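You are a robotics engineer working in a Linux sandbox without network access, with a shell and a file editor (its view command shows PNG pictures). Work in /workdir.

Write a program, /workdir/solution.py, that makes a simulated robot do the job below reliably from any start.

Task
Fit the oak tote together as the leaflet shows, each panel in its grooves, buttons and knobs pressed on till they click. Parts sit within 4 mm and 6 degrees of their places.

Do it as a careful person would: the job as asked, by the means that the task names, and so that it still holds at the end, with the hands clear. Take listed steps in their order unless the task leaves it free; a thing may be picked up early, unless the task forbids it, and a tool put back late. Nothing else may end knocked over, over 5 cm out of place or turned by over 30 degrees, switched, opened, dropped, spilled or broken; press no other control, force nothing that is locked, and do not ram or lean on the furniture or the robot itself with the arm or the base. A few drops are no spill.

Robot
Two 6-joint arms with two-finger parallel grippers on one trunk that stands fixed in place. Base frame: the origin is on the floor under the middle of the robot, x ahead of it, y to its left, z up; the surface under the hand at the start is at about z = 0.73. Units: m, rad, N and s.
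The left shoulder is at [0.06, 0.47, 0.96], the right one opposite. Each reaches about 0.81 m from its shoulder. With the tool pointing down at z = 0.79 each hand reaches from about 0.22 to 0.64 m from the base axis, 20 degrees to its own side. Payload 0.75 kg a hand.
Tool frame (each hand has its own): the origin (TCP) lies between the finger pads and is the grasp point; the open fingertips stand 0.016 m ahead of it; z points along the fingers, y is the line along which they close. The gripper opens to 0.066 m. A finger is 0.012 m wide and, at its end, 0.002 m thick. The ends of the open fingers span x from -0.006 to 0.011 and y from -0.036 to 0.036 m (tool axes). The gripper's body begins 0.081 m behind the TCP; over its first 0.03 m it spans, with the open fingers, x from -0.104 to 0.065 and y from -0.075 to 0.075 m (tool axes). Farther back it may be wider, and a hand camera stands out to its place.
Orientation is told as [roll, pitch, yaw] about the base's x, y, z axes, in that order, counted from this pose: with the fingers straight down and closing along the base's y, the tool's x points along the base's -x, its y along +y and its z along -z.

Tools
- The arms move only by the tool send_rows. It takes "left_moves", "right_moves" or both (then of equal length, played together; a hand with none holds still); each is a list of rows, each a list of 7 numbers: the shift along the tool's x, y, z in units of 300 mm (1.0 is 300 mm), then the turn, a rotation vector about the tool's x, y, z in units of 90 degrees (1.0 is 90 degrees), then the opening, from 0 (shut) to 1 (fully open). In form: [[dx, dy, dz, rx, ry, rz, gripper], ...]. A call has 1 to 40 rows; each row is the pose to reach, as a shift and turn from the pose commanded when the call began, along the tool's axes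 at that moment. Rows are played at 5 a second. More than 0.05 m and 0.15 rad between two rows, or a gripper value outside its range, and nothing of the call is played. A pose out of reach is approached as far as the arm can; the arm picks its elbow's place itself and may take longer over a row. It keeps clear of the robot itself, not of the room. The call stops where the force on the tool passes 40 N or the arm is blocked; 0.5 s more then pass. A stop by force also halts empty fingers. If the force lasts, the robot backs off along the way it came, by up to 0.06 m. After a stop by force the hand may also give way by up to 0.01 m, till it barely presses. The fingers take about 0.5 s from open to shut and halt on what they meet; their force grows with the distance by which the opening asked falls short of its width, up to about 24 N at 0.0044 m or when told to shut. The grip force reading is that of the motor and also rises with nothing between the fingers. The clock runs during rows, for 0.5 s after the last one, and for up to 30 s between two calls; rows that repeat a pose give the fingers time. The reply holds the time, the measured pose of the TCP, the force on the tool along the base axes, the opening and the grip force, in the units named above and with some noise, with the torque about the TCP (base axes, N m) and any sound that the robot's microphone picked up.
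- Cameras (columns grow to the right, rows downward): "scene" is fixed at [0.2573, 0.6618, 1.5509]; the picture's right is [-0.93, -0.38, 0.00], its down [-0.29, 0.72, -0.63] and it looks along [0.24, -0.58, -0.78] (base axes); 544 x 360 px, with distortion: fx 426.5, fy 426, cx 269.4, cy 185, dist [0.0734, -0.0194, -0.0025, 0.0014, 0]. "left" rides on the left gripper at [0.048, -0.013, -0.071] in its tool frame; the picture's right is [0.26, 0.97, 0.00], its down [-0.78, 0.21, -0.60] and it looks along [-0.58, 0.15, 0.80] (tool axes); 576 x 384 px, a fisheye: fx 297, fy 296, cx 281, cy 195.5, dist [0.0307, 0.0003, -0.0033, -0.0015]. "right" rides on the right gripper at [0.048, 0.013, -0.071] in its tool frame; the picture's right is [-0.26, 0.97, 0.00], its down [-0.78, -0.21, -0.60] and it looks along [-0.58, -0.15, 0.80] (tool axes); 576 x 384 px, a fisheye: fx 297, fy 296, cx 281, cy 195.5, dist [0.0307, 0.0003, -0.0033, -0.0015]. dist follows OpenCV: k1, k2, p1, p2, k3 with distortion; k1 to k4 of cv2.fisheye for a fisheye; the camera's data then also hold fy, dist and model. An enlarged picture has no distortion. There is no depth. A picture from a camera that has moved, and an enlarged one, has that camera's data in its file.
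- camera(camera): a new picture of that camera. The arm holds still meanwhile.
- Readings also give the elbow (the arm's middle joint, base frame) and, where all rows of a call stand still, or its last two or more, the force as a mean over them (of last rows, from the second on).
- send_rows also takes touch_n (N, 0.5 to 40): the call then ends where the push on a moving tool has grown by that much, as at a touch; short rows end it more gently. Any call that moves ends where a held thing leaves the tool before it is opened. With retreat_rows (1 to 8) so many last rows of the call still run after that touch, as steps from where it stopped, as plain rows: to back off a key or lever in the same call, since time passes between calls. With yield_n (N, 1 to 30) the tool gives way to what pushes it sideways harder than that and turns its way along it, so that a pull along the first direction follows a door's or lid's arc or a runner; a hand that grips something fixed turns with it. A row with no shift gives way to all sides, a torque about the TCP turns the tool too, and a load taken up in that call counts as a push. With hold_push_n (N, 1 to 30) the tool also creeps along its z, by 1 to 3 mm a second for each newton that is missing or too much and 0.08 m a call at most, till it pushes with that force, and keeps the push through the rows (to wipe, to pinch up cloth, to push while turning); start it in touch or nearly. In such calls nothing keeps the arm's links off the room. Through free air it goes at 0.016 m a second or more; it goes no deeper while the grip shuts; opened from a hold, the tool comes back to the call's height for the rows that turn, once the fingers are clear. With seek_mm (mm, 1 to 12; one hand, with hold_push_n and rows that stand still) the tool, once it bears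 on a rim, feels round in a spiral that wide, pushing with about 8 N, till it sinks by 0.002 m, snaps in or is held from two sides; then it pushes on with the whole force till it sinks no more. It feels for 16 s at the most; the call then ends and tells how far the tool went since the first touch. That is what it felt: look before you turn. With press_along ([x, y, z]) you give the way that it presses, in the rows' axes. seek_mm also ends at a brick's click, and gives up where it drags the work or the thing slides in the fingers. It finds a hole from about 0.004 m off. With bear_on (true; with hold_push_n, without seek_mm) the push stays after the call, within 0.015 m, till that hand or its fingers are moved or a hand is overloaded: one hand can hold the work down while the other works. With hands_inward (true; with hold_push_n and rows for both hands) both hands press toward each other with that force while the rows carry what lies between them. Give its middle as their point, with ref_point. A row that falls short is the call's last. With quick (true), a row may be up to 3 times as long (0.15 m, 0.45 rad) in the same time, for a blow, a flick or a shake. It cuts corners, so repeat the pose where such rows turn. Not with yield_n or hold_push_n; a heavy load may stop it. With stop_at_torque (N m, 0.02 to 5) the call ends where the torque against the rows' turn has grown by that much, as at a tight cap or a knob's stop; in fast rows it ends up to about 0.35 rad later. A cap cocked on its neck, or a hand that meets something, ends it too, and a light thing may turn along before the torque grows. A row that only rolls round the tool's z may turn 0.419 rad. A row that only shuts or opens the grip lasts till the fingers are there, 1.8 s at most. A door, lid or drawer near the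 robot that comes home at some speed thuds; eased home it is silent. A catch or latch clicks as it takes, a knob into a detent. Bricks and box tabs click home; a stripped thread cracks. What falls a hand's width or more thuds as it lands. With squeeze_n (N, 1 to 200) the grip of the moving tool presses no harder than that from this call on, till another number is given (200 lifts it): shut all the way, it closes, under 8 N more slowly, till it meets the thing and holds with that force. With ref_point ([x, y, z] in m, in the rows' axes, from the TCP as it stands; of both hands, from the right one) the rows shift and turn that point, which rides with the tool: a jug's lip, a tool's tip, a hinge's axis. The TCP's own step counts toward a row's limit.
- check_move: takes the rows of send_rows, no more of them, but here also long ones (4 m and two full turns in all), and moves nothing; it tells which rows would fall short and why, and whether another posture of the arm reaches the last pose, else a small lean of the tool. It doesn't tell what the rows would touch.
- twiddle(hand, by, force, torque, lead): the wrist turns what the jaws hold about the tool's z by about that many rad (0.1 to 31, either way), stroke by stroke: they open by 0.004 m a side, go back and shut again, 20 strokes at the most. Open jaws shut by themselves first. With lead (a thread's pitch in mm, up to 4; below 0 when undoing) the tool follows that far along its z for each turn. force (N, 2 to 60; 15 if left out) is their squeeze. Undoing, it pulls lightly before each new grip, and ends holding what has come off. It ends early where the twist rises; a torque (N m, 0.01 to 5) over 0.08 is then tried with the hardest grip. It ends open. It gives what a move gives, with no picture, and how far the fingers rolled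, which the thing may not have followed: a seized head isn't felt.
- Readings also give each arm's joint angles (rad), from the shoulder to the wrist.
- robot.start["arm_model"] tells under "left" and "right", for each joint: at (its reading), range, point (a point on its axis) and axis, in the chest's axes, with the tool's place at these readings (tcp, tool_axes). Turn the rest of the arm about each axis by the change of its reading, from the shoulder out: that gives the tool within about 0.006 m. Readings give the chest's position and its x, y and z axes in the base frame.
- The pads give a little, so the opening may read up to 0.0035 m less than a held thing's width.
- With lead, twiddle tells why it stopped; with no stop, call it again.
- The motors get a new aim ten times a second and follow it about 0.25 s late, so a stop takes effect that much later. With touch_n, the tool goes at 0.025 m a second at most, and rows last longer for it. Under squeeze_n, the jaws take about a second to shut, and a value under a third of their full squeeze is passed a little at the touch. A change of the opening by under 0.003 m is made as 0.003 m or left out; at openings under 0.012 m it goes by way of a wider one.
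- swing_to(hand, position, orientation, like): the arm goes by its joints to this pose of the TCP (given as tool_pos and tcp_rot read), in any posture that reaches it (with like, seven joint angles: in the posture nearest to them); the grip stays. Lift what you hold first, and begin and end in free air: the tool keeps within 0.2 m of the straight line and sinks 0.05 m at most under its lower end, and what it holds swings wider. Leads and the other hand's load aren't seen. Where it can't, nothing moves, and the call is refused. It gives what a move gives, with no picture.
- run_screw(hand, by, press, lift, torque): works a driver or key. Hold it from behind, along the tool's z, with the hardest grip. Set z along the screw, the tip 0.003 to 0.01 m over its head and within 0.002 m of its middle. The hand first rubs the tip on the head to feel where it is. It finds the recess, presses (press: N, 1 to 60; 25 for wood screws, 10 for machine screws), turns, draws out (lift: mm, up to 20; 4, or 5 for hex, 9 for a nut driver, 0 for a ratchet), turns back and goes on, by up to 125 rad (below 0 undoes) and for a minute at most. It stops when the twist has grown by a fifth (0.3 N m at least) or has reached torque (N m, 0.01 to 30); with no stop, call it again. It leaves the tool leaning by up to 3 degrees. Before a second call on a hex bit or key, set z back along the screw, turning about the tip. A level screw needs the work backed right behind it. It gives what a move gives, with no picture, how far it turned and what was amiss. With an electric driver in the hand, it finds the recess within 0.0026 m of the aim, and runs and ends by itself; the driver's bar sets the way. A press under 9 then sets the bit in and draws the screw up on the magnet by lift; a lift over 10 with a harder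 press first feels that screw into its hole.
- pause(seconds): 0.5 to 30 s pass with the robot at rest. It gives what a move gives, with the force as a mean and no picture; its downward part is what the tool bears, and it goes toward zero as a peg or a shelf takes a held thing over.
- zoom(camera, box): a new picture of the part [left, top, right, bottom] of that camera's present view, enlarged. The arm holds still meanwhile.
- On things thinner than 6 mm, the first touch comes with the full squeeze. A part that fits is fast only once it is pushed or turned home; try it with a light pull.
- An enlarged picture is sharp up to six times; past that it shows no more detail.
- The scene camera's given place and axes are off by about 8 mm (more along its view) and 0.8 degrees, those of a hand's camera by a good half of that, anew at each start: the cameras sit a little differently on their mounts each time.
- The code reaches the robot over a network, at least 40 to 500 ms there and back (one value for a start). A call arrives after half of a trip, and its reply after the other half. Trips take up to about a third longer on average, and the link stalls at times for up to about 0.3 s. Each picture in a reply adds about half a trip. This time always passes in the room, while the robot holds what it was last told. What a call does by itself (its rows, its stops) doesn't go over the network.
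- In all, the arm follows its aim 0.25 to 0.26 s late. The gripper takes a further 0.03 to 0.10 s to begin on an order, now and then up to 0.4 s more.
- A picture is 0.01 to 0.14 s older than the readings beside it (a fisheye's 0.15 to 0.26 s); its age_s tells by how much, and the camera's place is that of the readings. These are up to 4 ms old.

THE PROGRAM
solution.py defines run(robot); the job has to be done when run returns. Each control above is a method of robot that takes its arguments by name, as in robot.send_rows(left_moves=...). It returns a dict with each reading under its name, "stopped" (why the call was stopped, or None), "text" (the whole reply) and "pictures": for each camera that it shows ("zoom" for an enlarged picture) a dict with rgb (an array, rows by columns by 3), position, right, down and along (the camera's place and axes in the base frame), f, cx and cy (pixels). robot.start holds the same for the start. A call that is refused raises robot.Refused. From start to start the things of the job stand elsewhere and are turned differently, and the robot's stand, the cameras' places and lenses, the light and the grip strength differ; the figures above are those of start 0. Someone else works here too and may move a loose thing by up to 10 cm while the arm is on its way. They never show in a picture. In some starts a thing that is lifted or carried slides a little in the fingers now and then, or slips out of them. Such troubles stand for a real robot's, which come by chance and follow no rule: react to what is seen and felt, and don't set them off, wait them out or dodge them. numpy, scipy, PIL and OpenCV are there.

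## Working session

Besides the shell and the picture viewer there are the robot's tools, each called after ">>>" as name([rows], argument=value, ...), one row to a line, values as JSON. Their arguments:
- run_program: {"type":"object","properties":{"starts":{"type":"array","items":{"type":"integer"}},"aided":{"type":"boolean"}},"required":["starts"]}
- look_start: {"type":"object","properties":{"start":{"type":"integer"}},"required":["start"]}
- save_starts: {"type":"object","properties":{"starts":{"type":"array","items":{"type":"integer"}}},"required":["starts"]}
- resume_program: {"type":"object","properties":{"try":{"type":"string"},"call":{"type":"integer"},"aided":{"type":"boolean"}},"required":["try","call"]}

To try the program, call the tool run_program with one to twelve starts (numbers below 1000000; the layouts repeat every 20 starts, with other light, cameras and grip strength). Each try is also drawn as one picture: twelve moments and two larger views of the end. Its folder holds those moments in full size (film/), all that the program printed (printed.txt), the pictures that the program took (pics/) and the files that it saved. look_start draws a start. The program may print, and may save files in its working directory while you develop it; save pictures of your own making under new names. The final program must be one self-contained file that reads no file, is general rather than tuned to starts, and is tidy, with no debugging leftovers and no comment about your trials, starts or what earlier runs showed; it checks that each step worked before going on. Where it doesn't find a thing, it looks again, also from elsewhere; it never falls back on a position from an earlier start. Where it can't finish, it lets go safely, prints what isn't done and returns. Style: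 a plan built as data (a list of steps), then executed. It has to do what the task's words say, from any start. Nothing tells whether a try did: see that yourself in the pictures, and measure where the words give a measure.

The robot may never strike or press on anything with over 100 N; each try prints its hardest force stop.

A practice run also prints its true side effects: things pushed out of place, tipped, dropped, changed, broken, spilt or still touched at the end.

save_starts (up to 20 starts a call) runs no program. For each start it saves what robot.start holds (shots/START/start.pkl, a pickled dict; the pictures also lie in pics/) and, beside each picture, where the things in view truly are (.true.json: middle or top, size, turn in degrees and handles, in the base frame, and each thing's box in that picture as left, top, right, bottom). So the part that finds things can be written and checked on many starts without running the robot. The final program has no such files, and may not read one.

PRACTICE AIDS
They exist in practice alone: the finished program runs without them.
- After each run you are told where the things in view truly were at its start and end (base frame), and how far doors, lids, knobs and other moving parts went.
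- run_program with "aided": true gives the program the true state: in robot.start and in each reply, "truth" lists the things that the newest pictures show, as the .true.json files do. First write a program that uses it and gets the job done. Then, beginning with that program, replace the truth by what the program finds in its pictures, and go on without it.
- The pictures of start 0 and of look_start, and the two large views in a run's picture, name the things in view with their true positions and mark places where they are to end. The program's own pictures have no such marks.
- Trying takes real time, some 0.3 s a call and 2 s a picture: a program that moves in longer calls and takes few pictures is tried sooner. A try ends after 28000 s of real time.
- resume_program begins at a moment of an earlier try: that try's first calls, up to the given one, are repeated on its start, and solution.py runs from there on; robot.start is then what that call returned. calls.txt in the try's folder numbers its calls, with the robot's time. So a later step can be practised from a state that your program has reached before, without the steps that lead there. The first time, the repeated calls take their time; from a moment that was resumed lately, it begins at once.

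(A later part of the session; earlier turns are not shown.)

```bash
cd /workdir; cat src/a_geom.py src/b_kin.py src/c_fit.py
```

```text
import itertools
import math

import cv2
import numpy as np
from scipy import ndimage
from scipy.spatial import ConvexHull
from scipy.spatial.transform import Rotation

# --------------------------------------------------------------------------------------
# Poses (4 x 4 matrices, metres) and cameras
# --------------------------------------------------------------------------------------
EX, EY, EZ = np.eye(3)
MM = 0.001
DEG = math.pi / 180
TOOL_DOWN = np.diag([-1.0, 1.0, -1.0])


def unit(v):
    v = np.asarray(v, float)
    return v / (np.linalg.norm(v, axis=-1, keepdims=True) + 1e-12)


def norm(v):
    return float(np.linalg.norm(v))


def wrap(angle, period=2 * math.pi):
    return (angle + period / 2) % period - period / 2


def rot(vec):
    return cv2.Rodrigues(np.asarray(vec, float).reshape(3, 1))[0]


def about(axis, angles):
    """Rotations about the x, y or z axis (0, 1, 2) for an array of angles."""
    angles = np.asarray(angles, float)
    R = np.zeros(angles.shape + (3, 3))
    i, j = (axis + 1) % 3, (axis + 2) % 3
    R[..., axis, axis] = 1
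    R[..., i, i] = R[..., j, j] = np.cos(angles)
    R[..., j, i] = np.sin(angles)
    R[..., i, j] = -R[..., j, i]
    return R


def rotvec(R):
    return Rotation.from_matrix(R[..., :3, :3]).as_rotvec()


def pose(R=None, p=(0, 0, 0)):
    """A pose, or an array of poses, from rotations and places."""
    R, p = np.eye(3) if R is None else R[..., :3, :3], np.asarray(p, float)
    T = np.zeros(np.broadcast_shapes(R.shape[:-2], p.shape[:-1]) + (4, 4))
    T[..., :3, :3], T[..., :3, 3], T[..., 3, 3] = R, p, 1
    return T


def shift(x=0.0, y=0.0, z=0.0):
    return pose(None, (x, y, z))


def upright(p, yaw=0.0):
    return pose(about(2, yaw), p)


def moved(T, d):
    return pose(T, T[..., :3, 3] + d)


def inv(T):
    R = np.swapaxes(T[..., :3, :3], -1, -2)
    return pose(R, -(R @ T[..., :3, 3:])[..., 0])


def apply(T, pts):
    return np.asarray(pts, float) @ T[:3, :3].T + T[:3, 3]


def twist(v, pivot=np.zeros(3)):
    """The motion that turns by v[3:] about the pivot and shifts it by v[:3]."""
    R = rot(v[3:])
    return pose(R, v[:3] + pivot - R @ pivot)


def untwist(T, pivot=np.zeros(3)):
    return np.r_[apply(T, pivot) - pivot, rotvec(T)]


def yaw_of(T):
    return math.atan2(T[1, 0], T[0, 0])


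def turn_between(A, B):
    return np.arccos(np.clip((np.sum(A[..., :3, :3] * B[..., :3, :3], (-1, -2)) - 1) / 2, -1, 1))


def blend(A, B, s):
    return pose(A[:3, :3] @ rot(s * rotvec(A[:3, :3].T @ B[:3, :3])), (1 - s) * A[:3, 3] + s * B[:3, 3])


def axes_from(z, y):
    """Rotation with the given z axis and a y axis as near to y as it can be."""
    z = unit(z)
    y = unit(y - z * np.dot(y, z))
    return np.column_stack([np.cross(y, z), y, z])


def nearest_rotation(M):
    U, _, Vt = np.linalg.svd(M)
    return U @ Vt


def spread(shifts, turns, axes=np.eye(3)):
    """Covariance of a motion from its standard deviations, in mm and degrees, along the given axes."""
    A = np.kron(np.eye(2), axes[:3, :3])
    return A @ np.diag(np.r_[np.ones(3) * shifts * MM, np.ones(3) * turns * DEG] ** 2) @ A.T


class Picture:
    """One picture with its lens; `told` is the camera's pose as the robot gives it, `T` the corrected one."""

    def __init__(self, data):
        self.rgb = np.ascontiguousarray(data["rgb"])
        self.h, self.w = self.rgb.shape[:2]
        self.f = np.array([data["f"], data.get("fy", data["f"])], float)
        self.c = np.array([data["cx"], data["cy"]], float)
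        self.fisheye = np.array(data["dist"], float) if data.get("model") == "fisheye" else None
        self.told = pose(nearest_rotation(np.column_stack([data["right"], data["down"], data["along"]])),
                         data["position"])
        self.T = self.told.copy()
        self.screens = []
        self.tones = None

    def bent(self, t):
        k, t2 = self.fisheye, t * t
        return 1 + t2 * (k[0] + t2 * (k[1] + t2 * (k[2] + t2 * k[3])))

    def pixels(self, P):
        """Pixels of points given in the camera's frame."""
        P = np.asarray(P, float)
        if self.fisheye is None:
            return P[..., :2] / np.maximum(P[..., 2:], 1e-4) * self.f + self.c
        r = np.hypot(P[..., 0], P[..., 1]) + 1e-12
        t = np.minimum(np.arctan2(r, P[..., 2]), 1.6)
        return P[..., :2] * (t * self.bent(t) / r)[..., None] * self.f + self.c

    def rays(self, uv):
        """Unit directions, in the camera's frame, of pixels."""
        flat = (np.asarray(uv, float) - self.c) / self.f
        if self.fisheye is None:
            return unit(np.concatenate([flat, np.ones(flat.shape[:-1] + (1,))], -1))
        t = d = np.linalg.norm(flat, axis=-1) + 1e-12
        for _ in range(8):
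            t = d / self.bent(t)
        return np.concatenate([flat * (np.sin(t) / d)[..., None], np.cos(t)[..., None]], -1)

    def project(self, pts):
        return self.pixels(apply(inv(self.T), pts))

    def on_level(self, uv, z):
        """Where the rays of these pixels meet the level plane at height z."""
        d = self.rays(uv) @ self.T[:3, :3].T
        return self.T[:3, 3] + d * ((z - self.T[2, 3]) / np.minimum(d[..., 2:], -1e-3))

    def inside(self, uv, margin=0):
        return ((uv[..., 0] >= margin) & (uv[..., 0] <= self.w - 1 - margin)
                & (uv[..., 1] >= margin) & (uv[..., 1] <= self.h - 1 - margin))

    def tone(self):
        """The picture in channels in which an edge counts alike in light and in shade."""
        if self.tones is None:
            v = np.log(cv2.GaussianBlur(self.rgb.astype(np.float32), (0, 0), 0.7) + 20)
            chroma = cv2.GaussianBlur(np.dstack([v[..., 0] - v[..., 2], v[..., 0] - v[..., 1]]), (0, 0), 0.8)
            self.tones = np.dstack([v.mean(2), chroma * np.float32([1.0, 1.2])])
        return self.tones


# --------------------------------------------------------------------------------------
# Kinematics of one arm (waist, shoulder, elbow, ball wrist) and distances between boxes
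# --------------------------------------------------------------------------------------
JOINTS = [0, 1, 3, 4, 5, 6]


class Chain:
    """All methods take arrays of postures or poses as well as single ones."""

    def __init__(self, model, chest):
        at = np.array(model["at"])[JOINTS]
        points = np.array(model["point"])[JOINTS] + chest
        axes = unit(np.array(model["axis"])[JOINTS])
        self.range = np.array(model["range"])[JOINTS]
        self.shoulder = points[1]
        self.upper, self.fore = norm(points[2] - points[1]), norm(points[4] - points[2])
        self.hand = norm(np.array(model["tcp"]) + chest - points[4])
        self.crank = math.asin(np.dot(np.cross(EZ, unit(points[2] - points[1])), axes[1])) - at[1]
        self.sense = float(np.sign(axes[0][2]))

    def frames(self, q):
        """Poses of the forearm (at the elbow) and of the tool, and the six joints' axes."""
        q = np.asarray(q, float)
        R0 = about(2, self.sense * q[..., 0])
        R1 = R0 @ about(1, q[..., 1] + self.crank)
        R2 = R0 @ about(1, q[..., 1] + q[..., 2])
        R3 = R2 @ about(2, self.sense * q[..., 3])
        R4 = R3 @ about(1, q[..., 4])
        R5 = R4 @ about(2, self.sense * q[..., 5])
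        elbow = self.shoulder + R1[..., 2] * self.upper
        tcp = elbow + R2[..., 2] * self.fore + R5[..., 2] * self.hand
        axes = [R0[..., 2] * self.sense, R0[..., 1], R0[..., 1], R2[..., 2] * self.sense, R3[..., 1],
                R4[..., 2] * self.sense]
        return pose(R2, elbow), pose(R5, tcp), np.stack(axes, -2)

    def tool(self, q):
        return self.frames(q)[1]

    def jacobian(self, q):
        """How each joint moves the tool: shift of the TCP and turn, in base axes."""
        fore, tool, axes = self.frames(q)
        wrist = tool[:3, 3] - tool[:3, 2] * self.hand
        points = np.array([self.shoulder, self.shoulder, fore[:3, 3], wrist, wrist, wrist])
        return np.vstack([np.cross(axes, tool[:3, 3] - points).T, axes.T])

    def solve(self, T):
        """Joint angles for tool poses; a pose beyond reach gives a straight elbow."""
        w = T[..., :3, 3] - self.hand * T[..., :3, 2] - self.shoulder
        a, b = self.upper, self.fore
        d = np.clip(np.linalg.norm(w, axis=-1), 0.05, a + b - 1e-9)
        bend = math.pi - np.arccos((a * a + b * b - d * d) / (2 * a * b))
        lean = (np.arctan2(np.hypot(w[..., 0], w[..., 1]), w[..., 2])
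                - np.arccos((a * a + d * d - b * b) / (2 * a * d)))
        heading = np.arctan2(w[..., 1], w[..., 0])
        M = np.swapaxes(about(2, heading) @ about(1, lean + bend), -1, -2) @ T[..., :3, :3]
        return np.stack([heading * self.sense, lean - self.crank, bend + self.crank,
                         np.arctan2(M[..., 1, 2], M[..., 0, 2]) * self.sense, np.arccos(np.clip(M[..., 2, 2], -1, 1)),
                         np.arctan2(M[..., 2, 1], -M[..., 2, 0]) * self.sense], -1)

    def room(self, q):
        """The angle left to the nearest joint limit, straight elbow or straight wrist."""
        limits = np.minimum(q - self.range[:, 0], self.range[:, 1] - q).min(-1) - 0.04
        return np.minimum(limits, np.minimum(q[..., 2] - self.crank - 0.22, q[..., 4] - 0.22))


class Boxes:
    """Oriented boxes: poses T (..., n, 4, 4) and half sizes (n, 3)."""

    def __init__(self, T=np.zeros((0, 4, 4)), half=np.zeros((0, 3))):
        self.T, self.half = T, half

    @staticmethod
    def between(corners):
        """From pairs of lowest and highest corners."""
        corners = np.array(corners, float).reshape(-1, 2, 3)
        return Boxes(pose(None, corners.mean(1)), np.abs(corners[:, 1] - corners[:, 0]) / 2)

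    def at(self, T):
        return Boxes(T[..., None, :, :] @ self.T, self.half)

    def __add__(self, other):
        lead = np.broadcast_shapes(self.T.shape[:-3], other.T.shape[:-3])
        return Boxes(np.concatenate([np.broadcast_to(b.T, lead + b.T.shape[-3:]) for b in (self, other)], -3),
                     np.vstack([self.half, other.half]))

    def bounds(self):
        return self.T[..., :3, 3], (np.abs(self.T[..., :3, :3]) @ self.half[..., None])[..., 0]

    def gap(self, fixed, most=0.03):
        """Least distance (up to `most`) to the fixed boxes, for each placing of these boxes."""
        flat = Boxes(self.T.reshape((-1,) + self.T.shape[-3:]), self.half)
        (c, e), (fc, fe) = flat.bounds(), fixed.bounds()
        out = np.full(len(c), most)
        near = np.ones(c.shape[:2] + (len(fc),), bool)
        for k in range(3):
            near &= np.abs(c[:, :, None, k] - fc[:, k]) < e[:, :, None, k] + (fe[:, k] + most)
        m, i, j = np.nonzero(near)
        if len(m):
            X = inv(fixed.T)[j] @ flat.T[m, i]
            R, t, a, b = X[:, :3, :3], X[:, :3, 3], fixed.half[j], self.half[i]
            Q = np.abs(R)
            best = np.maximum((np.abs(t) - a - np.einsum("nij,nj->ni", Q, b)).max(1),
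                              (np.abs(np.einsum("nij,ni->nj", R, t)) - b - np.einsum("nij,ni->nj", Q, a)).max(1))
            nxt, prv = [1, 2, 0], [2, 0, 1]
            across = (np.abs(t[:, prv, None] * R[:, nxt] - t[:, nxt, None] * R[:, prv])
                      - a[:, nxt, None] * Q[:, prv] - a[:, prv, None] * Q[:, nxt]
                      - b[:, None, nxt] * Q[:, :, prv] - b[:, None, prv] * Q[:, :, nxt])
            size = np.sqrt(np.maximum(1 - R * R, 1e-9))
            np.minimum.at(out, m, np.maximum(best, np.where(size > 0.05, across / size, -1).max((1, 2))))
        return out.reshape(self.T.shape[:-3])


# --------------------------------------------------------------------------------------
# Shapes, and fitting their edges to pictures
# --------------------------------------------------------------------------------------
class Shape:
    """Edges to be seen, convex pieces that hide what lies behind them, and boxes to keep clear of."""

    def __init__(self, spacing):
        self.spacing = spacing
        self.P, self.D, self.id = np.zeros((0, 3)), np.zeros((0, 3)), np.zeros(0, int)
        self.cores = np.zeros((0, 2, 3))
        self.hulls, self.skins = [], []
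        self.bulk = Boxes()
        self.extent = np.zeros((0, 3))

    def add(self, P, D, ids):
        self.P, self.D = np.vstack([self.P, P]), np.vstack([self.D, D])
        self.id = np.r_[self.id, self.id.max(initial=-1) + 1 + ids]
        return self

    def line(self, a, b):
        a, b = np.array(a, float), np.array(b, float)
        n = max(3, int(norm(b - a) / self.spacing))
        return self.add(a + np.outer((np.arange(n) + 1) / (n + 1), b - a), np.tile(unit(b - a), (n, 1)),
                        np.zeros(n, int))

    def loop(self, corners, z):
        for a, b in zip(corners, corners[1:] + corners[:1]):
            self.line((*a, z), (*b, z))
        return self

    def prism(self, corners, z0, z1):
        for c in corners:
            self.line((*c, z0), (*c, z1))
        return self.loop(corners, z0).loop(corners, z1)

    def ring(self, x, y, z, r):
        n = max(16, int(6.3 * r / self.spacing))
        a = np.arange(n) * 2 * math.pi / n
        return self.add(np.column_stack([x + r * np.cos(a), y + r * np.sin(a), np.full(n, z)]),
                        np.column_stack([-np.sin(a), np.cos(a), 0 * a]), np.arange(n) * 4 // n)

    def hull(self, points):
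        planes = ConvexHull(points).equations
        self.hulls.append(planes[np.unique(np.round(planes, 4), axis=0, return_index=True)[1]])
        self.extent = np.vstack([self.extent, points])
        return self

    def lathe(self, profile):
        """A convex body of revolution about the z axis, from (radius, height) pairs."""
        a = np.arange(48) * math.pi / 24
        skin = np.array([[r * math.cos(t), r * math.sin(t), z] for r, z in profile for t in a])
        self.skins.append(skin)
        return self.hull(skin[::4])

    def core(self, lo, hi):
        self.cores = np.vstack([self.cores, [[lo, hi]]])
        self.extent = np.vstack([self.extent, list(itertools.product(*zip(lo, hi)))])
        return self

    def fill(self, lo, hi):
        self.bulk += Boxes.between([lo, hi])
        return self

    def block(self, lo, hi):
        corners = [(lo[0], lo[1]), (hi[0], lo[1]), (hi[0], hi[1]), (lo[0], hi[1])]
        return self.prism(corners, lo[2], hi[2]).core(lo, hi).fill(lo, hi)

    def edges(self, eye):
        """Points, directions and line numbers of the edges as seen from `eye` (shape's frame)."""
        parts = [(self.P, self.D, self.id)]
        for k, skin in enumerate(self.skins):
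            view = axes_from(skin.mean(0) - eye, unit([0.31, 0.57, 0.76]))
            flat = (skin - eye) @ view
            rim = skin[cv2.convexHull((1000 * flat[:, :2] / flat[:, 2:]).astype(np.float32), returnPoints=False)[:, 0]]
            rim = np.vstack([rim, rim[:1]])
            steps = np.diff(rim, axis=0)
            run = np.r_[0, np.cumsum(np.linalg.norm((steps @ view)[:, :2], axis=1))]
            n = max(24, int(run[-1] / self.spacing))
            at = (np.arange(n) + 0.5) / n * run[-1]
            P = np.column_stack([np.interp(at, run, rim[:, i]) for i in range(3)])
            D = unit(steps[np.searchsorted(run, at) - 1] @ view * [1, 1, 0]) @ view.T
            parts.append((P, D, 500 + 10 * k + np.arange(n) * 8 // n))
        return [np.concatenate(x) for x in zip(*parts)]


def square(x, y, hx, hy=None):
    hy = hx if hy is None else hy
    return [(x - hx, y - hy), (x + hx, y - hy), (x + hx, y + hy), (x - hx, y + hy)]


def hidden(eye, pts, solids, slack=0.4 * MM):
    """Which points are hidden from the eye by these (shape, pose) pairs."""
    out = np.zeros(len(pts), bool)
    for shape, T in solids:
        Ti = inv(T)
        o = apply(Ti, eye)
        d = apply(Ti, pts) - o
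        d[np.abs(d) < 1e-9] = 1e-9
        if len(shape.cores):
            t0 = (shape.cores[:, 0] + slack - o)[:, None] / d
            t1 = (shape.cores[:, 1] - slack - o)[:, None] / d
            enter, leave = np.minimum(t0, t1).max(2), np.maximum(t0, t1).min(2)
            out |= ((enter < leave) & (enter < 1) & (leave > 0)).any(0)
        for planes in shape.hulls:
            rate = d @ planes[:, :3].T
            t = -(planes[:, :3] @ o + planes[:, 3] + slack) / np.where(np.abs(rate) < 1e-12, 1e-12, rate)
            enter, leave = np.where(rate < 0, t, -1).max(1), np.where(rate < 0, 9, t).min(1)
            out |= (enter < leave) & (enter < 1) & (leave > 0)
    return out


def in_view(pic, solids):
    """The solids that may show in the picture."""
    Ti, out = inv(pic.T), []
    for shape, T in solids:
        if len(shape.extent):
            C = apply(Ti @ T, shape.extent)
            uv = pic.pixels(C)
            if (C[:, 2] > 0).any() and (uv.max(0) > 0).all() and (uv.min(0) < (pic.w, pic.h)).all():
                out.append((shape, T))
    return out


def sample(image, uv):
    flat = uv.reshape(len(uv), -1, 2).astype(np.float32)
    out = cv2.remap(image, flat, None, cv2.INTER_LINEAR, borderMode=cv2.BORDER_REPLICATE)
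    return out.reshape(uv.shape[:-1] + image.shape[2:])


def edge_points(pic, movers, solids, limit):
    """Visible edge points of the movers: place, pixel, normal in the picture, line number."""
    eye = pic.T[:3, 3]
    parts = []
    for k, (shape, T) in enumerate(movers):
        P, D, ids = shape.edges(apply(inv(T), eye))
        parts.append((apply(T, P), D @ T[:3, :3].T, ids + 1000 * k))
    P, D, ids = (np.concatenate(x) for x in zip(*parts))
    C = apply(inv(pic.T), P)
    uv = pic.pixels(C)
    step = pic.project(P + D * 1e-4) - uv
    size = np.linalg.norm(step, axis=1) * np.linalg.norm(C, axis=1) / pic.f[0] / 1e-4
    keep = np.flatnonzero((C[:, 2] > 0.015) & pic.inside(uv, 5) & (size > 0.2))
    cells = np.floor(uv[keep] / 3).astype(int) @ [1, 1000] + ids[keep] * 1000000
    keep = keep[np.sort(np.unique(cells, return_index=True)[1])]
    keep = keep[~hidden(eye, P[keep], movers)]
    keep = keep[~hidden(eye, P[keep], solids + [(s, pic.T @ T) for s, T in pic.screens])]
    if len(keep) > limit:
        keep = keep[np.linspace(0, len(keep) - 1, limit).astype(int)]
    tangent = unit(step[keep])
    return P[keep], uv[keep], np.column_stack([-tangent[:, 1], tangent[:, 0]]), ids[keep]


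def edge_candidates(pic, uv, normal, reach, most=5):
    """For each point, the offsets along its normal at which an edge crosses, and their strengths."""
    across = np.arange(-reach - 2, reach + 3, dtype=float)
    tangent = np.column_stack([normal[:, 1], -normal[:, 0]])
    grid = (uv[:, None, None] + normal[:, None, None] * across[None, :, None, None]
            + tangent[:, None, None] * np.array([-2.0, 0.0, 2.0])[None, None, :, None])
    strip = sample(pic.tone(), grid)
    line = strip.mean(2)
    g = np.linalg.norm(line[:, 2:] - line[:, :-2], axis=-1) / 2
    sideways = np.linalg.norm(strip[:, 2:-2, 2] - strip[:, 2:-2, 0], axis=-1) / 4
    a, b, c = g[:, :-2], g[:, 1:-1], g[:, 2:]
    strength = b ** 2 / (b ** 2 + 0.02 ** 2) * b / (b + 0.02) * b ** 2 / (b ** 2 + 1.5 * sideways ** 2 + 1e-9)
    strength *= (b > a) & (b >= c)
    offset = across[2:-2] + np.clip(0.5 * (a - c) / np.minimum(a - 2 * b + c, -1e-9), -0.5, 0.5)
    best = np.argsort(-strength, axis=1)[:, :most]
    return np.take_along_axis(offset, best, 1), np.take_along_axis(strength, best, 1)


def measure(views, movers, pivot, cov, limit, least):
    """For the visible edge points: how a motion shifts them, and where edges were found beside them."""
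    rows = []
    for pic, solids in views:
        P, uv, normal, ids = edge_points(pic, movers, solids, limit)
        if len(P) < 4:
            continue
        slope = np.stack([np.sum((pic.project(P + e * 1e-5) - uv) * normal, 1) for e in np.eye(3)], 1) / 1e-5
        J = np.hstack([slope, np.cross(P - pivot, slope)])
        reach = int(np.clip(2.5 * np.percentile(np.sqrt(np.sum(J @ cov * J, 1)), 90), least, 45))
        offset, strength = edge_candidates(pic, uv, normal, reach, 3 + reach // 6)
        pad = ((0, 0), (0, 10 - offset.shape[1]))
        rows.append((J, np.pad(offset, pad), np.pad(strength, pad), ids + 100000 * len(rows)))
    if not rows:
        return None
    J, offset, strength, ids = (np.concatenate(x) for x in zip(*rows))
    used = strength.any(0)
    return (J, offset[:, used], strength[:, used], ids) if used.any() else None


def climb(J, offset, strength, weight, starts, widths, pull):
    """Moves many guesses at once uphill on the edge agreement; `pull` is the prior's whitened mean."""
    x = starts.astype(np.float32)
    J, offset, strength = (v.astype(np.float32) for v in (J, offset, strength))
    JJ = (J[:, :, None] * J[:, None, :]).reshape(len(J), 36)
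    for width in widths:
        r = offset[None] - (x @ J.T)[..., None]
        w = strength * np.exp(np.maximum(-0.5 / width ** 2 * r * r, -20))
        total = w.sum(2)
        k = weight / (total + 0.15) / width ** 2
        H = ((k * total) @ JJ).reshape(-1, 6, 6).astype(float) + np.eye(6)
        x = (x + np.linalg.solve(H, ((k * (w * r).sum(2)) @ J - (x - pull))[..., None])[..., 0]).astype(np.float32)
    r = offset[None] - (x @ J.T)[..., None]
    agree = (strength * np.exp(np.maximum(-0.5 / widths[-1] ** 2 * r * r, -20))).max(2)
    return x, H, agree


class Fit:
    """Finds the rigid motion that lays the movers' edges on those in the pictures.

    `cov` is the covariance of that motion (shift, then turn about `pivot`, in base axes).
    `score` is the share of the edges that were found, `support` their amount, `info` the inverse covariance."""

    def __init__(self, pics, movers, solids, pivot, cov, guesses=60, limit=260):
        self.pivot = pivot = np.array(pivot, float)
        self.motion, self.twist, self.info, self.cov = np.eye(4), np.zeros(6), np.zeros((6, 6)), cov
        self.score = self.support = self.surprise = 0.0
        views = [(pic, in_view(pic, solids)) for pic in pics]
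        values, vectors = np.linalg.eigh(cov)
        root = vectors * np.sqrt(np.maximum(values, 1e-14))
        total = np.zeros(6)
        for stage in range(3):
            now = twist(total, pivot)
            data = measure(views, [(s, now @ T) for s, T in movers], pivot + total[:3],
                           cov * (1, 0.01, 0)[stage], limit * (1, 2, 2)[stage], (4, 5, 3)[stage])
            if data is None:
                return
            J, offset, strength, ids = data
            _, index, counts = np.unique(ids, return_inverse=True, return_counts=True)
            weight = (1 / np.sqrt(counts[index])).astype(np.float32)
            J, pull = J @ root, np.linalg.solve(root, -total)
            starts, widths = np.zeros((1, 6)), (1.5, 1.2, 1.0, 1.0) if stage == 1 else (1.0, 0.8, 0.8, 0.8)
            if stage == 0:
                starts = np.random.default_rng(0).normal(size=(guesses, 6)) * np.linspace(0, 1.2, guesses)[:, None]
                widths = np.geomspace(np.clip(0.35 * np.median(np.linalg.norm(J, axis=1)), 1.5, 6), 1.1, 9)
            x, H, agree = climb(J, offset, strength, weight, starts, widths, pull)
            best = int(np.argmax(agree @ weight - 0.25 * np.sum((x - pull) ** 2, 1)))
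            step = root @ x[best]
            total = np.r_[total[:3] + step[:3], rotvec(rot(step[3:]) @ rot(total[3:]))]
        unroot = np.linalg.inv(root)
        self.motion, self.twist = twist(total, pivot), total
        self.info = unroot.T @ (H[best] - np.eye(6)) @ unroot
        self.cov = root @ np.linalg.inv(H[best]) @ root.T
        self.support = float(agree[best] @ weight)
        self.score, self.surprise = self.support / float(weight.sum()), norm(unroot @ total)
```

```bash
cd /workdir; cat src/d_kit.py src/e_arm.py
```

```text
# --------------------------------------------------------------------------------------
# The kit's parts and the hand
# --------------------------------------------------------------------------------------
POST_HALF, TENON_HALF, TENON_LENGTH, PEG_RADIUS = 12.9 * MM, 5.8 * MM, 16.2 * MM, 4.7 * MM
GROOVE_HALF, GROOVE_DEPTH = 3.35 * MM, 5.8 * MM
CORNER_BODY, CORNER_TOP, TALL_BODY, TALL_TOP = 71.2 * MM, 80.8 * MM, 139.6 * MM, 168.8 * MM
PANEL_HALF = np.array([49.9, 2.9, 34.6]) * MM
BAR_HALF, BAR_NECK, BAR_HOLE = np.array([73, 13, 9.6]) * MM, 43.5 * MM, 5 * MM
BASE_HALF, BOARD, HOLE_HALF, PITCH = np.array([78, 136]) * MM, 19.5 * MM, 6.4 * MM, 116 * MM
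MAT = 9.2 * MM
BUTTON_PROFILE = np.array([(12, 0), (15, 2), (16, 6), (16, 12), (14, 16), (8, 18)]) * MM
KNOB_PROFILE = np.array([(12, 0), (13, 1), (13, 20), (11, 25), (6, 28)]) * MM
HOLES = [(x * PITCH / 2, y * PITCH) for x in (-1, 1) for y in (-1, 0, 1)]


def post_shape(grooves, body, top):
    """Origin at the shoulder above the tenon; `grooves` numbers the sides, counted from +x."""
    h, w, d, t, r = POST_HALF, GROOVE_HALF, GROOVE_DEPTH, TENON_HALF, PEG_RADIUS
    shape, outline = Shape(2 * MM), []
    for k in range(4):
        R = about(2, k * math.pi / 2)
        side = [(h, -h), (h, -w), (h - d, -w), (h - d, w), (h, w)] if k in grooves else [(h, -h)]
        outline += [tuple(R[:2, :2] @ p) for p in side]
        for a, b in [(-h, -w), (w, h)] if k in grooves else [(-h, h)]:
            corners = np.array([R @ (h - d - MM, a, 0), R @ (h, b, body)])
            shape.core(corners.min(0), corners.max(0))
    shape.prism(outline, 0, body).core((d - h, d - h, 0), (h - d, h - d, body)).fill((-h, -h, 0), (h, h, body))
    shape.block((-t, -t, -TENON_LENGTH), (t, t, 0))
    return shape.lathe([(r, body), (r, top - MM), (r - MM, top)]).fill((-r, -r, body), (r, r, top))


def bar_shape():
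    shape, (x, y, z) = Shape(2 * MM), BAR_HALF
    for side in (-1, 1):
        lo, hi = sorted((side * BAR_NECK, side * x))
        shape.block((lo, -y, -z), (hi, y, z))
        for face in (-z, z):
            shape.ring(side * PITCH / 2, 0, face, BAR_HOLE)
    return shape.core((-BAR_NECK, 2 * MM - y, 2 * MM - z), (BAR_NECK, y - 2 * MM, z - 2 * MM)).fill(
        (-BAR_NECK, -y, -z), (BAR_NECK, y, z))


def cap_shape(profile):
    """A button or knob; origin in the middle of its underside."""
    shape, (r, h) = Shape(1.5 * MM).lathe(profile), profile.max(0)
    slab = Boxes.between([(-0.92 * r, -0.39 * r, 0), (0.92 * r, 0.39 * r, h)])
    for k in range(4):
        shape.bulk += slab.at(upright((0, 0, 0), k * math.pi / 4))
    return shape


def board_shape(half, holes, hole):
    """Origin in the middle of the top face."""
    shape = Shape(4 * MM).block((-half[0], -half[1], -BOARD), (half[0], half[1], 0))
    shape.spacing = 1.5 * MM
    for x, y in holes:
        shape.loop(square(x, y, hole), 0)
    return shape


def rack_shape():
    """Origin on the mat under the middle of the row of panels."""
    shape = Shape(2 * MM)
    cuts = [-129.5] + [-115 + 46 * k + side * 3.5 for k in range(6) for side in (-1, 1)] + [129.5]
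    for y in (-34.8, 34.8):
        for a, b in zip(cuts[::2], cuts[1::2]):
            shape.block(np.array([a, y - 8.3, 0]) * MM, np.array([b, y + 8.3, 21]) * MM)
    shape.bulk = Boxes.between(np.array([[(-129.5, y - 8.3, 0), (129.5, y + 8.3, 21)] for y in (-34.8, 34.8)]) * MM)
    return shape


SHAPES = {
    "base": board_shape(BASE_HALF, HOLES, HOLE_HALF),
    "stand": board_shape(np.array([110.2, 54.4]) * MM, [(x * 85 * MM, y * 33 * MM) for x in (-1, 0, 1) for y in (-1, 1)],
                         6.8 * MM),
    "rack": rack_shape(),
    "tall post": post_shape((0, 2), TALL_BODY, TALL_TOP),
    "corner post": post_shape((0, 1), CORNER_BODY, CORNER_TOP),
    "panel": Shape(3 * MM).block(-PANEL_HALF, PANEL_HALF),
    "bar": bar_shape(),
    "button": cap_shape(BUTTON_PROFILE),
    "knob": cap_shape(KNOB_PROFILE),
}

FULL_GAP = 66 * MM
FINGER_BOXES = np.array([[(-5, 0, 8), (11, 5, 16)], [(-8, 0, -2), (12, 9.5, 8)], [(-12, 0, -13), (15, 14.5, -2)],
                         [(-20, 0, -33), (22, 24, -13)], [(-29, 0, -73), (29, 30, -33)]]) * MM
FINGER_CORNERS = np.array([(-1.1, 0, 16), (8.5, 0, 16), (8.5, 2.2, 16), (-1.1, 2.2, 16), (14.4, 14.5, -13),
                           (-21.3, 5.5, -40), (-28, 6.5, -48), (28, 6.5, -50), (21, 24, -33), (-19, 24, -33),
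                           (26, 30, -72), (-24, 30, -72), (26, 7, -72), (-24, 7, -72)]) * MM
FINGER_EDGES = np.array([[(-1.1, 0, 16), (8.5, 0, 16)], [(-1.1, 0, 16), (-21.3, 5.5, -40)],
                         [(8.5, 2.15, 16), (14.4, 14.5, -13)]]) * MM
FINGERS = [Shape(MM).hull(FINGER_CORNERS * (1, side, 1)) for side in (-1, 1)]
BODY_BOXES = np.array([[(-25, -77, -103), (28, 77, -72)], [(36, -28, -92), (67, 28, -66)],
                       [(20, -25, -112), (55, 25, -80)], [(-106, -27, -135), (-20, 27, -82)],
                       [(-40, -42, -230), (40, 42, -100)]]) * MM
FOREARM = Boxes.between([(-0.035, -0.035, 0), (0.035, 0.035, 0.3)])


def finger_boxes(gap):
    one = FINGER_BOXES + (0, gap / 2, 0)
    return Boxes.between([one, one * (1, -1, 1)])


def hand_boxes(gap):
    return finger_boxes(gap) + Boxes.between(BODY_BOXES)


def finger_edges(gap):
    shape = Shape(MM)
    for side in (-1, 1):
        for a, b in (FINGER_EDGES + (0, gap / 2, 0)) * (1, side, 1):
            shape.line(a, b)
    return shape


class Thing:
    """A part or fixture and where it is taken to be."""

    def __init__(self, kind, T):
        self.kind, self.shape, self.T = kind, SHAPES[kind], T
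        self.placed = False

    def middle(self):
        return apply(self.T, (self.shape.extent.min(0) + self.shape.extent.max(0)) / 2)

    def size(self):
        return norm(np.ptp(self.shape.extent, axis=0))

    def solid(self):
        return self.shape, self.T


# --------------------------------------------------------------------------------------
# One arm: its calibration, its motions and its camera
# --------------------------------------------------------------------------------------
class Trouble(Exception):
    """A step did not go as planned."""


SAG = np.array([[0, -9, 5, 0, 0, 0], [0, 55, 0, 0, 50, 0]]) * 1e-3      # rad a joint gives: fixed, per metre of lever
STICK = np.array([[3, 6, 5.5, 4, 3.5, 4], [0, 11, 0, 0, 0, 0]]) * 1e-3   # rad it trails its command, likewise


def camera_mount(side):
    axes = np.array([[0.256 * side, -0.7755, -0.577], [0.9667, 0.206 * side, 0.152 * side], [0, -0.5967, 0.8025]])
    return pose(nearest_rotation(axes), (0.0483, -0.0128 * side, -0.0712))


class Arm:
    """Postures q are joint readings; poses are where the tool truly is, as far as the calibration knows."""

    def __init__(self, robot, name):
        self.robot, self.name, self.side = robot, name, 1 if name == "left" else -1
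        self.chain = Chain(robot.start["arm_model"][name], np.array(robot.start["chest position"]))
        self.errors = np.zeros(12)
        self.told_mount = self.mount = camera_mount(self.side)
        self.lens = Picture(robot.start["pictures"][name])
        self.opening = FULL_GAP
        self.held, self.hold = None, None
        self.drive = np.zeros(6)
        self.note(robot.start)
        self.rest()

    def note(self, reply):
        self.reply = reply
        turn = Rotation.from_euler("xyz", reply[self.name + "_tcp_rot"]).as_matrix() @ TOOL_DOWN
        self.q = self.chain.solve(pose(turn, reply[self.name + "_tool_pos"]))
        self.gap = reply[self.name + "_finger_gap"]

    def rest(self):
        """Takes the present posture as the wanted one, after a call that ended on its own terms."""
        self.want = self.q
        self.aim = self.command(self.q)

    def command(self, q):
        """The pose to ask for so that the joints, with their sag and friction, come to rest at q."""
        lever = -self.chain.jacobian(q)[2]
        return self.chain.tool(q - SAG[0] - SAG[1] * lever + (STICK[0] + STICK[1] * np.abs(lever)) * self.drive)

    def footing(self):
        return twist(self.errors[:6], self.chain.shoulder)

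    def tool(self, q=None):
        return self.footing() @ self.chain.tool((self.q if q is None else q) + self.errors[6:])

    def posture(self, T):
        return self.chain.solve(inv(self.footing()) @ T) - self.errors[6:]

    def room(self, T):
        return self.chain.room(self.posture(T))

    def boxes(self, q, gap=None, load=True):
        fore, tool, _ = self.chain.frames(q + self.errors[6:])
        hand = hand_boxes(max(self.gap, self.opening) if gap is None else gap)
        if load and self.held:
            hand += self.held.shape.bulk.at(self.hold)
        return hand.at(self.footing() @ tool) + FOREARM.at(self.footing() @ fore)

    def send(self, aims, **options):
        """Plays commanded poses, one a row, and tells why the call was stopped, if it was."""
        steps = inv(self.aim) @ np.array(aims)
        rows = np.column_stack([steps[:, :3, 3] / 0.3, rotvec(steps) / (math.pi / 2),
                                np.full(len(steps), self.opening / FULL_GAP)])
        self.note(self.robot.send_rows(**{self.name + "_moves": rows.tolist()}, **options))
        self.aim = aims[-1]
        if self.held:
            self.held.T = self.tool() @ self.hold
        if self.reply["stopped"] or "hold_push_n" in options:
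            self.rest()
        return self.reply["stopped"]

    def follow(self, path, pace=0.035, learn=0.5, **options):
        """Runs through the postures with a soft start and a softer end; `pace` is the longest row."""
        path = np.vstack([self.want, path])
        T = self.chain.tool(path)
        lengths = np.maximum(np.linalg.norm(np.diff(T[:, :3, 3], axis=0), axis=1), 0.3 * turn_between(T[1:], T[:-1]))
        run = np.r_[0, np.cumsum(np.maximum(lengths, 0.25 * np.abs(np.diff(path, axis=0)).max(1)) + 1e-9)]
        done, aims = 0.0, []
        while done < run[-1]:
            done = min(run[-1], done + min(pace, 6 * MM + done, 0.45 * (run[-1] - done) + 0.6 * MM))
            q = np.array([np.interp(done, run, path[:, j]) for j in range(6)])
            self.drive = np.clip(self.drive + (q - self.want) / 2e-3, -1, 1)
            self.want = q
            aims.append(self.command(q))
        aims.append(aims[-1])
        for part in np.array_split(np.array(aims), -(-len(aims) // 40)):
            if self.send(part, **options):
                return self.reply["stopped"]
        self.learn(learn)
        return None

    def learn(self, gain):
        """Puts a share of the miss down to the commanded pose, so that the next motion makes up for it."""
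        wanted, reached = self.chain.tool(self.want), self.chain.tool(self.q)
        self.aim = twist(gain * untwist(reached @ inv(wanted), wanted[:3, 3]), wanted[:3, 3]) @ self.aim

    def straight(self, *poses):
        """Postures along straight lines from the wanted pose through the given ones."""
        out, last = [], self.tool(self.want)
        for T in poses:
            n = 1 + int(max(norm(T[:3, 3] - last[:3, 3]) / 0.008, turn_between(T, last) / 0.04))
            out += [blend(last, T, (k + 1) / n) for k in range(n)]
            last = T
        return self.posture(np.array(out))

    def slide(self, *poses, pace=0.012, **options):
        path = self.straight(*poses)
        if self.chain.room(path).min() < -0.12 or np.abs(np.diff(np.vstack([self.want, path]), axis=0)).max() > 0.6:
            raise Trouble(f"the {self.name} hand cannot go straight there")
        return self.follow(path, pace, **options)

    def settle(self, T, along, tolerance=0.5 * MM, tries=4):
        """Comes to rest at T with every joint taken up the way it turns when the tool goes on `along`."""
        q = self.posture(T)
        rates = (self.posture(moved(T, along * MM)) - q) / MM
        back = q - rates * 8 * MM - np.sign(rates) * np.array([4, 6, 10, 12, 12, 12]) * 1e-3
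        for _ in range(tries):
            self.follow(np.array([back, q]), 0.008, learn=0)
            miss = untwist(self.tool() @ inv(T), T[:3, 3])
            across = miss[:3] - along * (miss[:3] @ along)
            if norm(across) < tolerance and abs(miss[:3] @ along) < 3 * tolerance and norm(miss[3:]) < 0.8 * DEG:
                break
            self.learn(0.9)

    def grip(self, opening, rows=4, **options):
        self.opening = float(np.clip(opening, 0, FULL_GAP))
        return self.send([self.aim] * rows, **options)

    def picture(self, point=None, size=0.0):
        """A whole picture, or an enlarged one that spans `size` metres about a point."""
        if point is None:
            data = self.robot.camera(camera=self.name)["pictures"][self.name]
        else:
            d = apply(inv(self.tool() @ self.mount), point)
            d[2] = max(d[2], 0.5 * norm(d))
            half = min(size / 2 * norm(d) / d[2] ** 2, 1.1)
            ends = self.lens.pixels([[d[0] / d[2] + u * half, d[1] / d[2], 1] for u in (-1, 1)])
            left = int(np.clip(ends[0, 0], 0, self.lens.w - 100))
            right = int(np.clip(ends[1, 0], left + 100, self.lens.w))
            row = int(np.clip(ends[:, 1].mean(), 12, self.lens.h - 12))
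            data = self.robot.zoom(camera=self.name, box=[left, row - 10, right, row + 10])["pictures"]["zoom"]
        pic = Picture(data)
        pic.arm, pic.gap, pic.q = self, self.gap, self.chain.solve(pic.told @ inv(self.told_mount))
        self.correct(pic)
        if self.held:
            self.held.T = self.tool(pic.q) @ self.hold
        return pic

    def correct(self, pic):
        pic.T = self.tool(pic.q) @ self.mount
        pic.screens = [(FINGERS[k], inv(self.mount) @ shift(y=(k - 0.5) * pic.gap)) for k in (0, 1)]

    def find_mount(self, pics):
        """Finds where the camera sits on the hand from the fingers' edges in its pictures."""
        for pic in pics:
            pic.T, pic.screens = self.told_mount, []
        found = Fit(pics, [(finger_edges(pics[0].gap), np.eye(4))], [], self.told_mount[:3, 3], spread(3.5, 0.5), 200)
        self.mount = inv(found.motion) @ self.told_mount
        for pic in pics:
            self.correct(pic)
        return found


def lever_to(start, end):
    """Turns a twist about one point into the same twist about another."""
    A = np.eye(6)
    A[:3, 3:] = np.cross(np.eye(3), end - start).T
    return A


class Calibration:
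    """Finds both arms' errors and the base board's place from sightings of the board."""

    def __init__(self, arms, base):
        self.arms, self.base, self.sightings = arms, base, []

    def add(self, pic, found, seen):
        tcp = pic.arm.tool(pic.q)[:3, 3]
        A = lever_to(found.pivot, tcp)
        cov = A @ np.linalg.inv(found.info + np.linalg.inv(spread(50, 10))) @ A.T + spread(0.25, 0.06)
        self.sightings.append((pic.arm, pic.q, inv(pic.T) @ seen, np.linalg.inv(cov)))

    def solve(self, rounds=1):
        deviations = np.r_[[6 * MM] * 3, 0.4 * DEG, 0.4 * DEG, 0.2 * DEG, [0.7 * DEG] * 3, 2 * DEG, 2.5 * DEG, 4 * DEG]
        prior = np.r_[deviations, deviations, 1, 1, 1, 1] ** -2.0
        for _ in range(rounds):
            H, g = np.diag(prior), -prior * np.r_[self.arms[0].errors, self.arms[1].errors, np.zeros(4)]
            for arm, q, seen, info in self.sightings:
                tool, k = arm.tool(q), 12 * self.arms.index(arm)
                r = untwist(tool @ arm.mount @ seen @ inv(self.base.T), tool[:3, 3])
                J = np.zeros((6, 28))
                J[:, k:k + 6] = lever_to(arm.chain.shoulder, tool[:3, 3])
                J[:, k + 6:k + 12] = arm.chain.jacobian(q + arm.errors[6:])
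                J[:, 24:] = -lever_to(self.base.T[:3, 3], tool[:3, 3])[:, [0, 1, 2, 5]]
                W = J.T @ info / (1 + r @ info @ r / 30) ** (0.5 if rounds > 1 else 1)
                H += W @ J
                g -= W @ r
            step = np.linalg.solve(H, g)
            for k, arm in enumerate(self.arms):
                arm.errors = arm.errors + step[12 * k:12 * k + 12]
            self.base.T = upright(self.base.T[:3, 3] + step[24:27], yaw_of(self.base.T) + step[27])
        self.cov = np.linalg.inv(H)

    def doubt(self, arm, q, point):
        """Covariance of the board's place, about a point, as this arm's camera will see it."""
        k, J = 12 * self.arms.index(arm), np.zeros((6, 28))
        J[:, k:k + 6] = lever_to(arm.chain.shoulder, point)
        J[:, k + 6:k + 12] = lever_to(arm.tool(q)[:3, 3], point) @ arm.chain.jacobian(q + arm.errors[6:])
        J[:, 24:] = -lever_to(self.base.T[:3, 3], point)[:, [0, 1, 2, 5]]
        return J @ self.cov @ J.T
```

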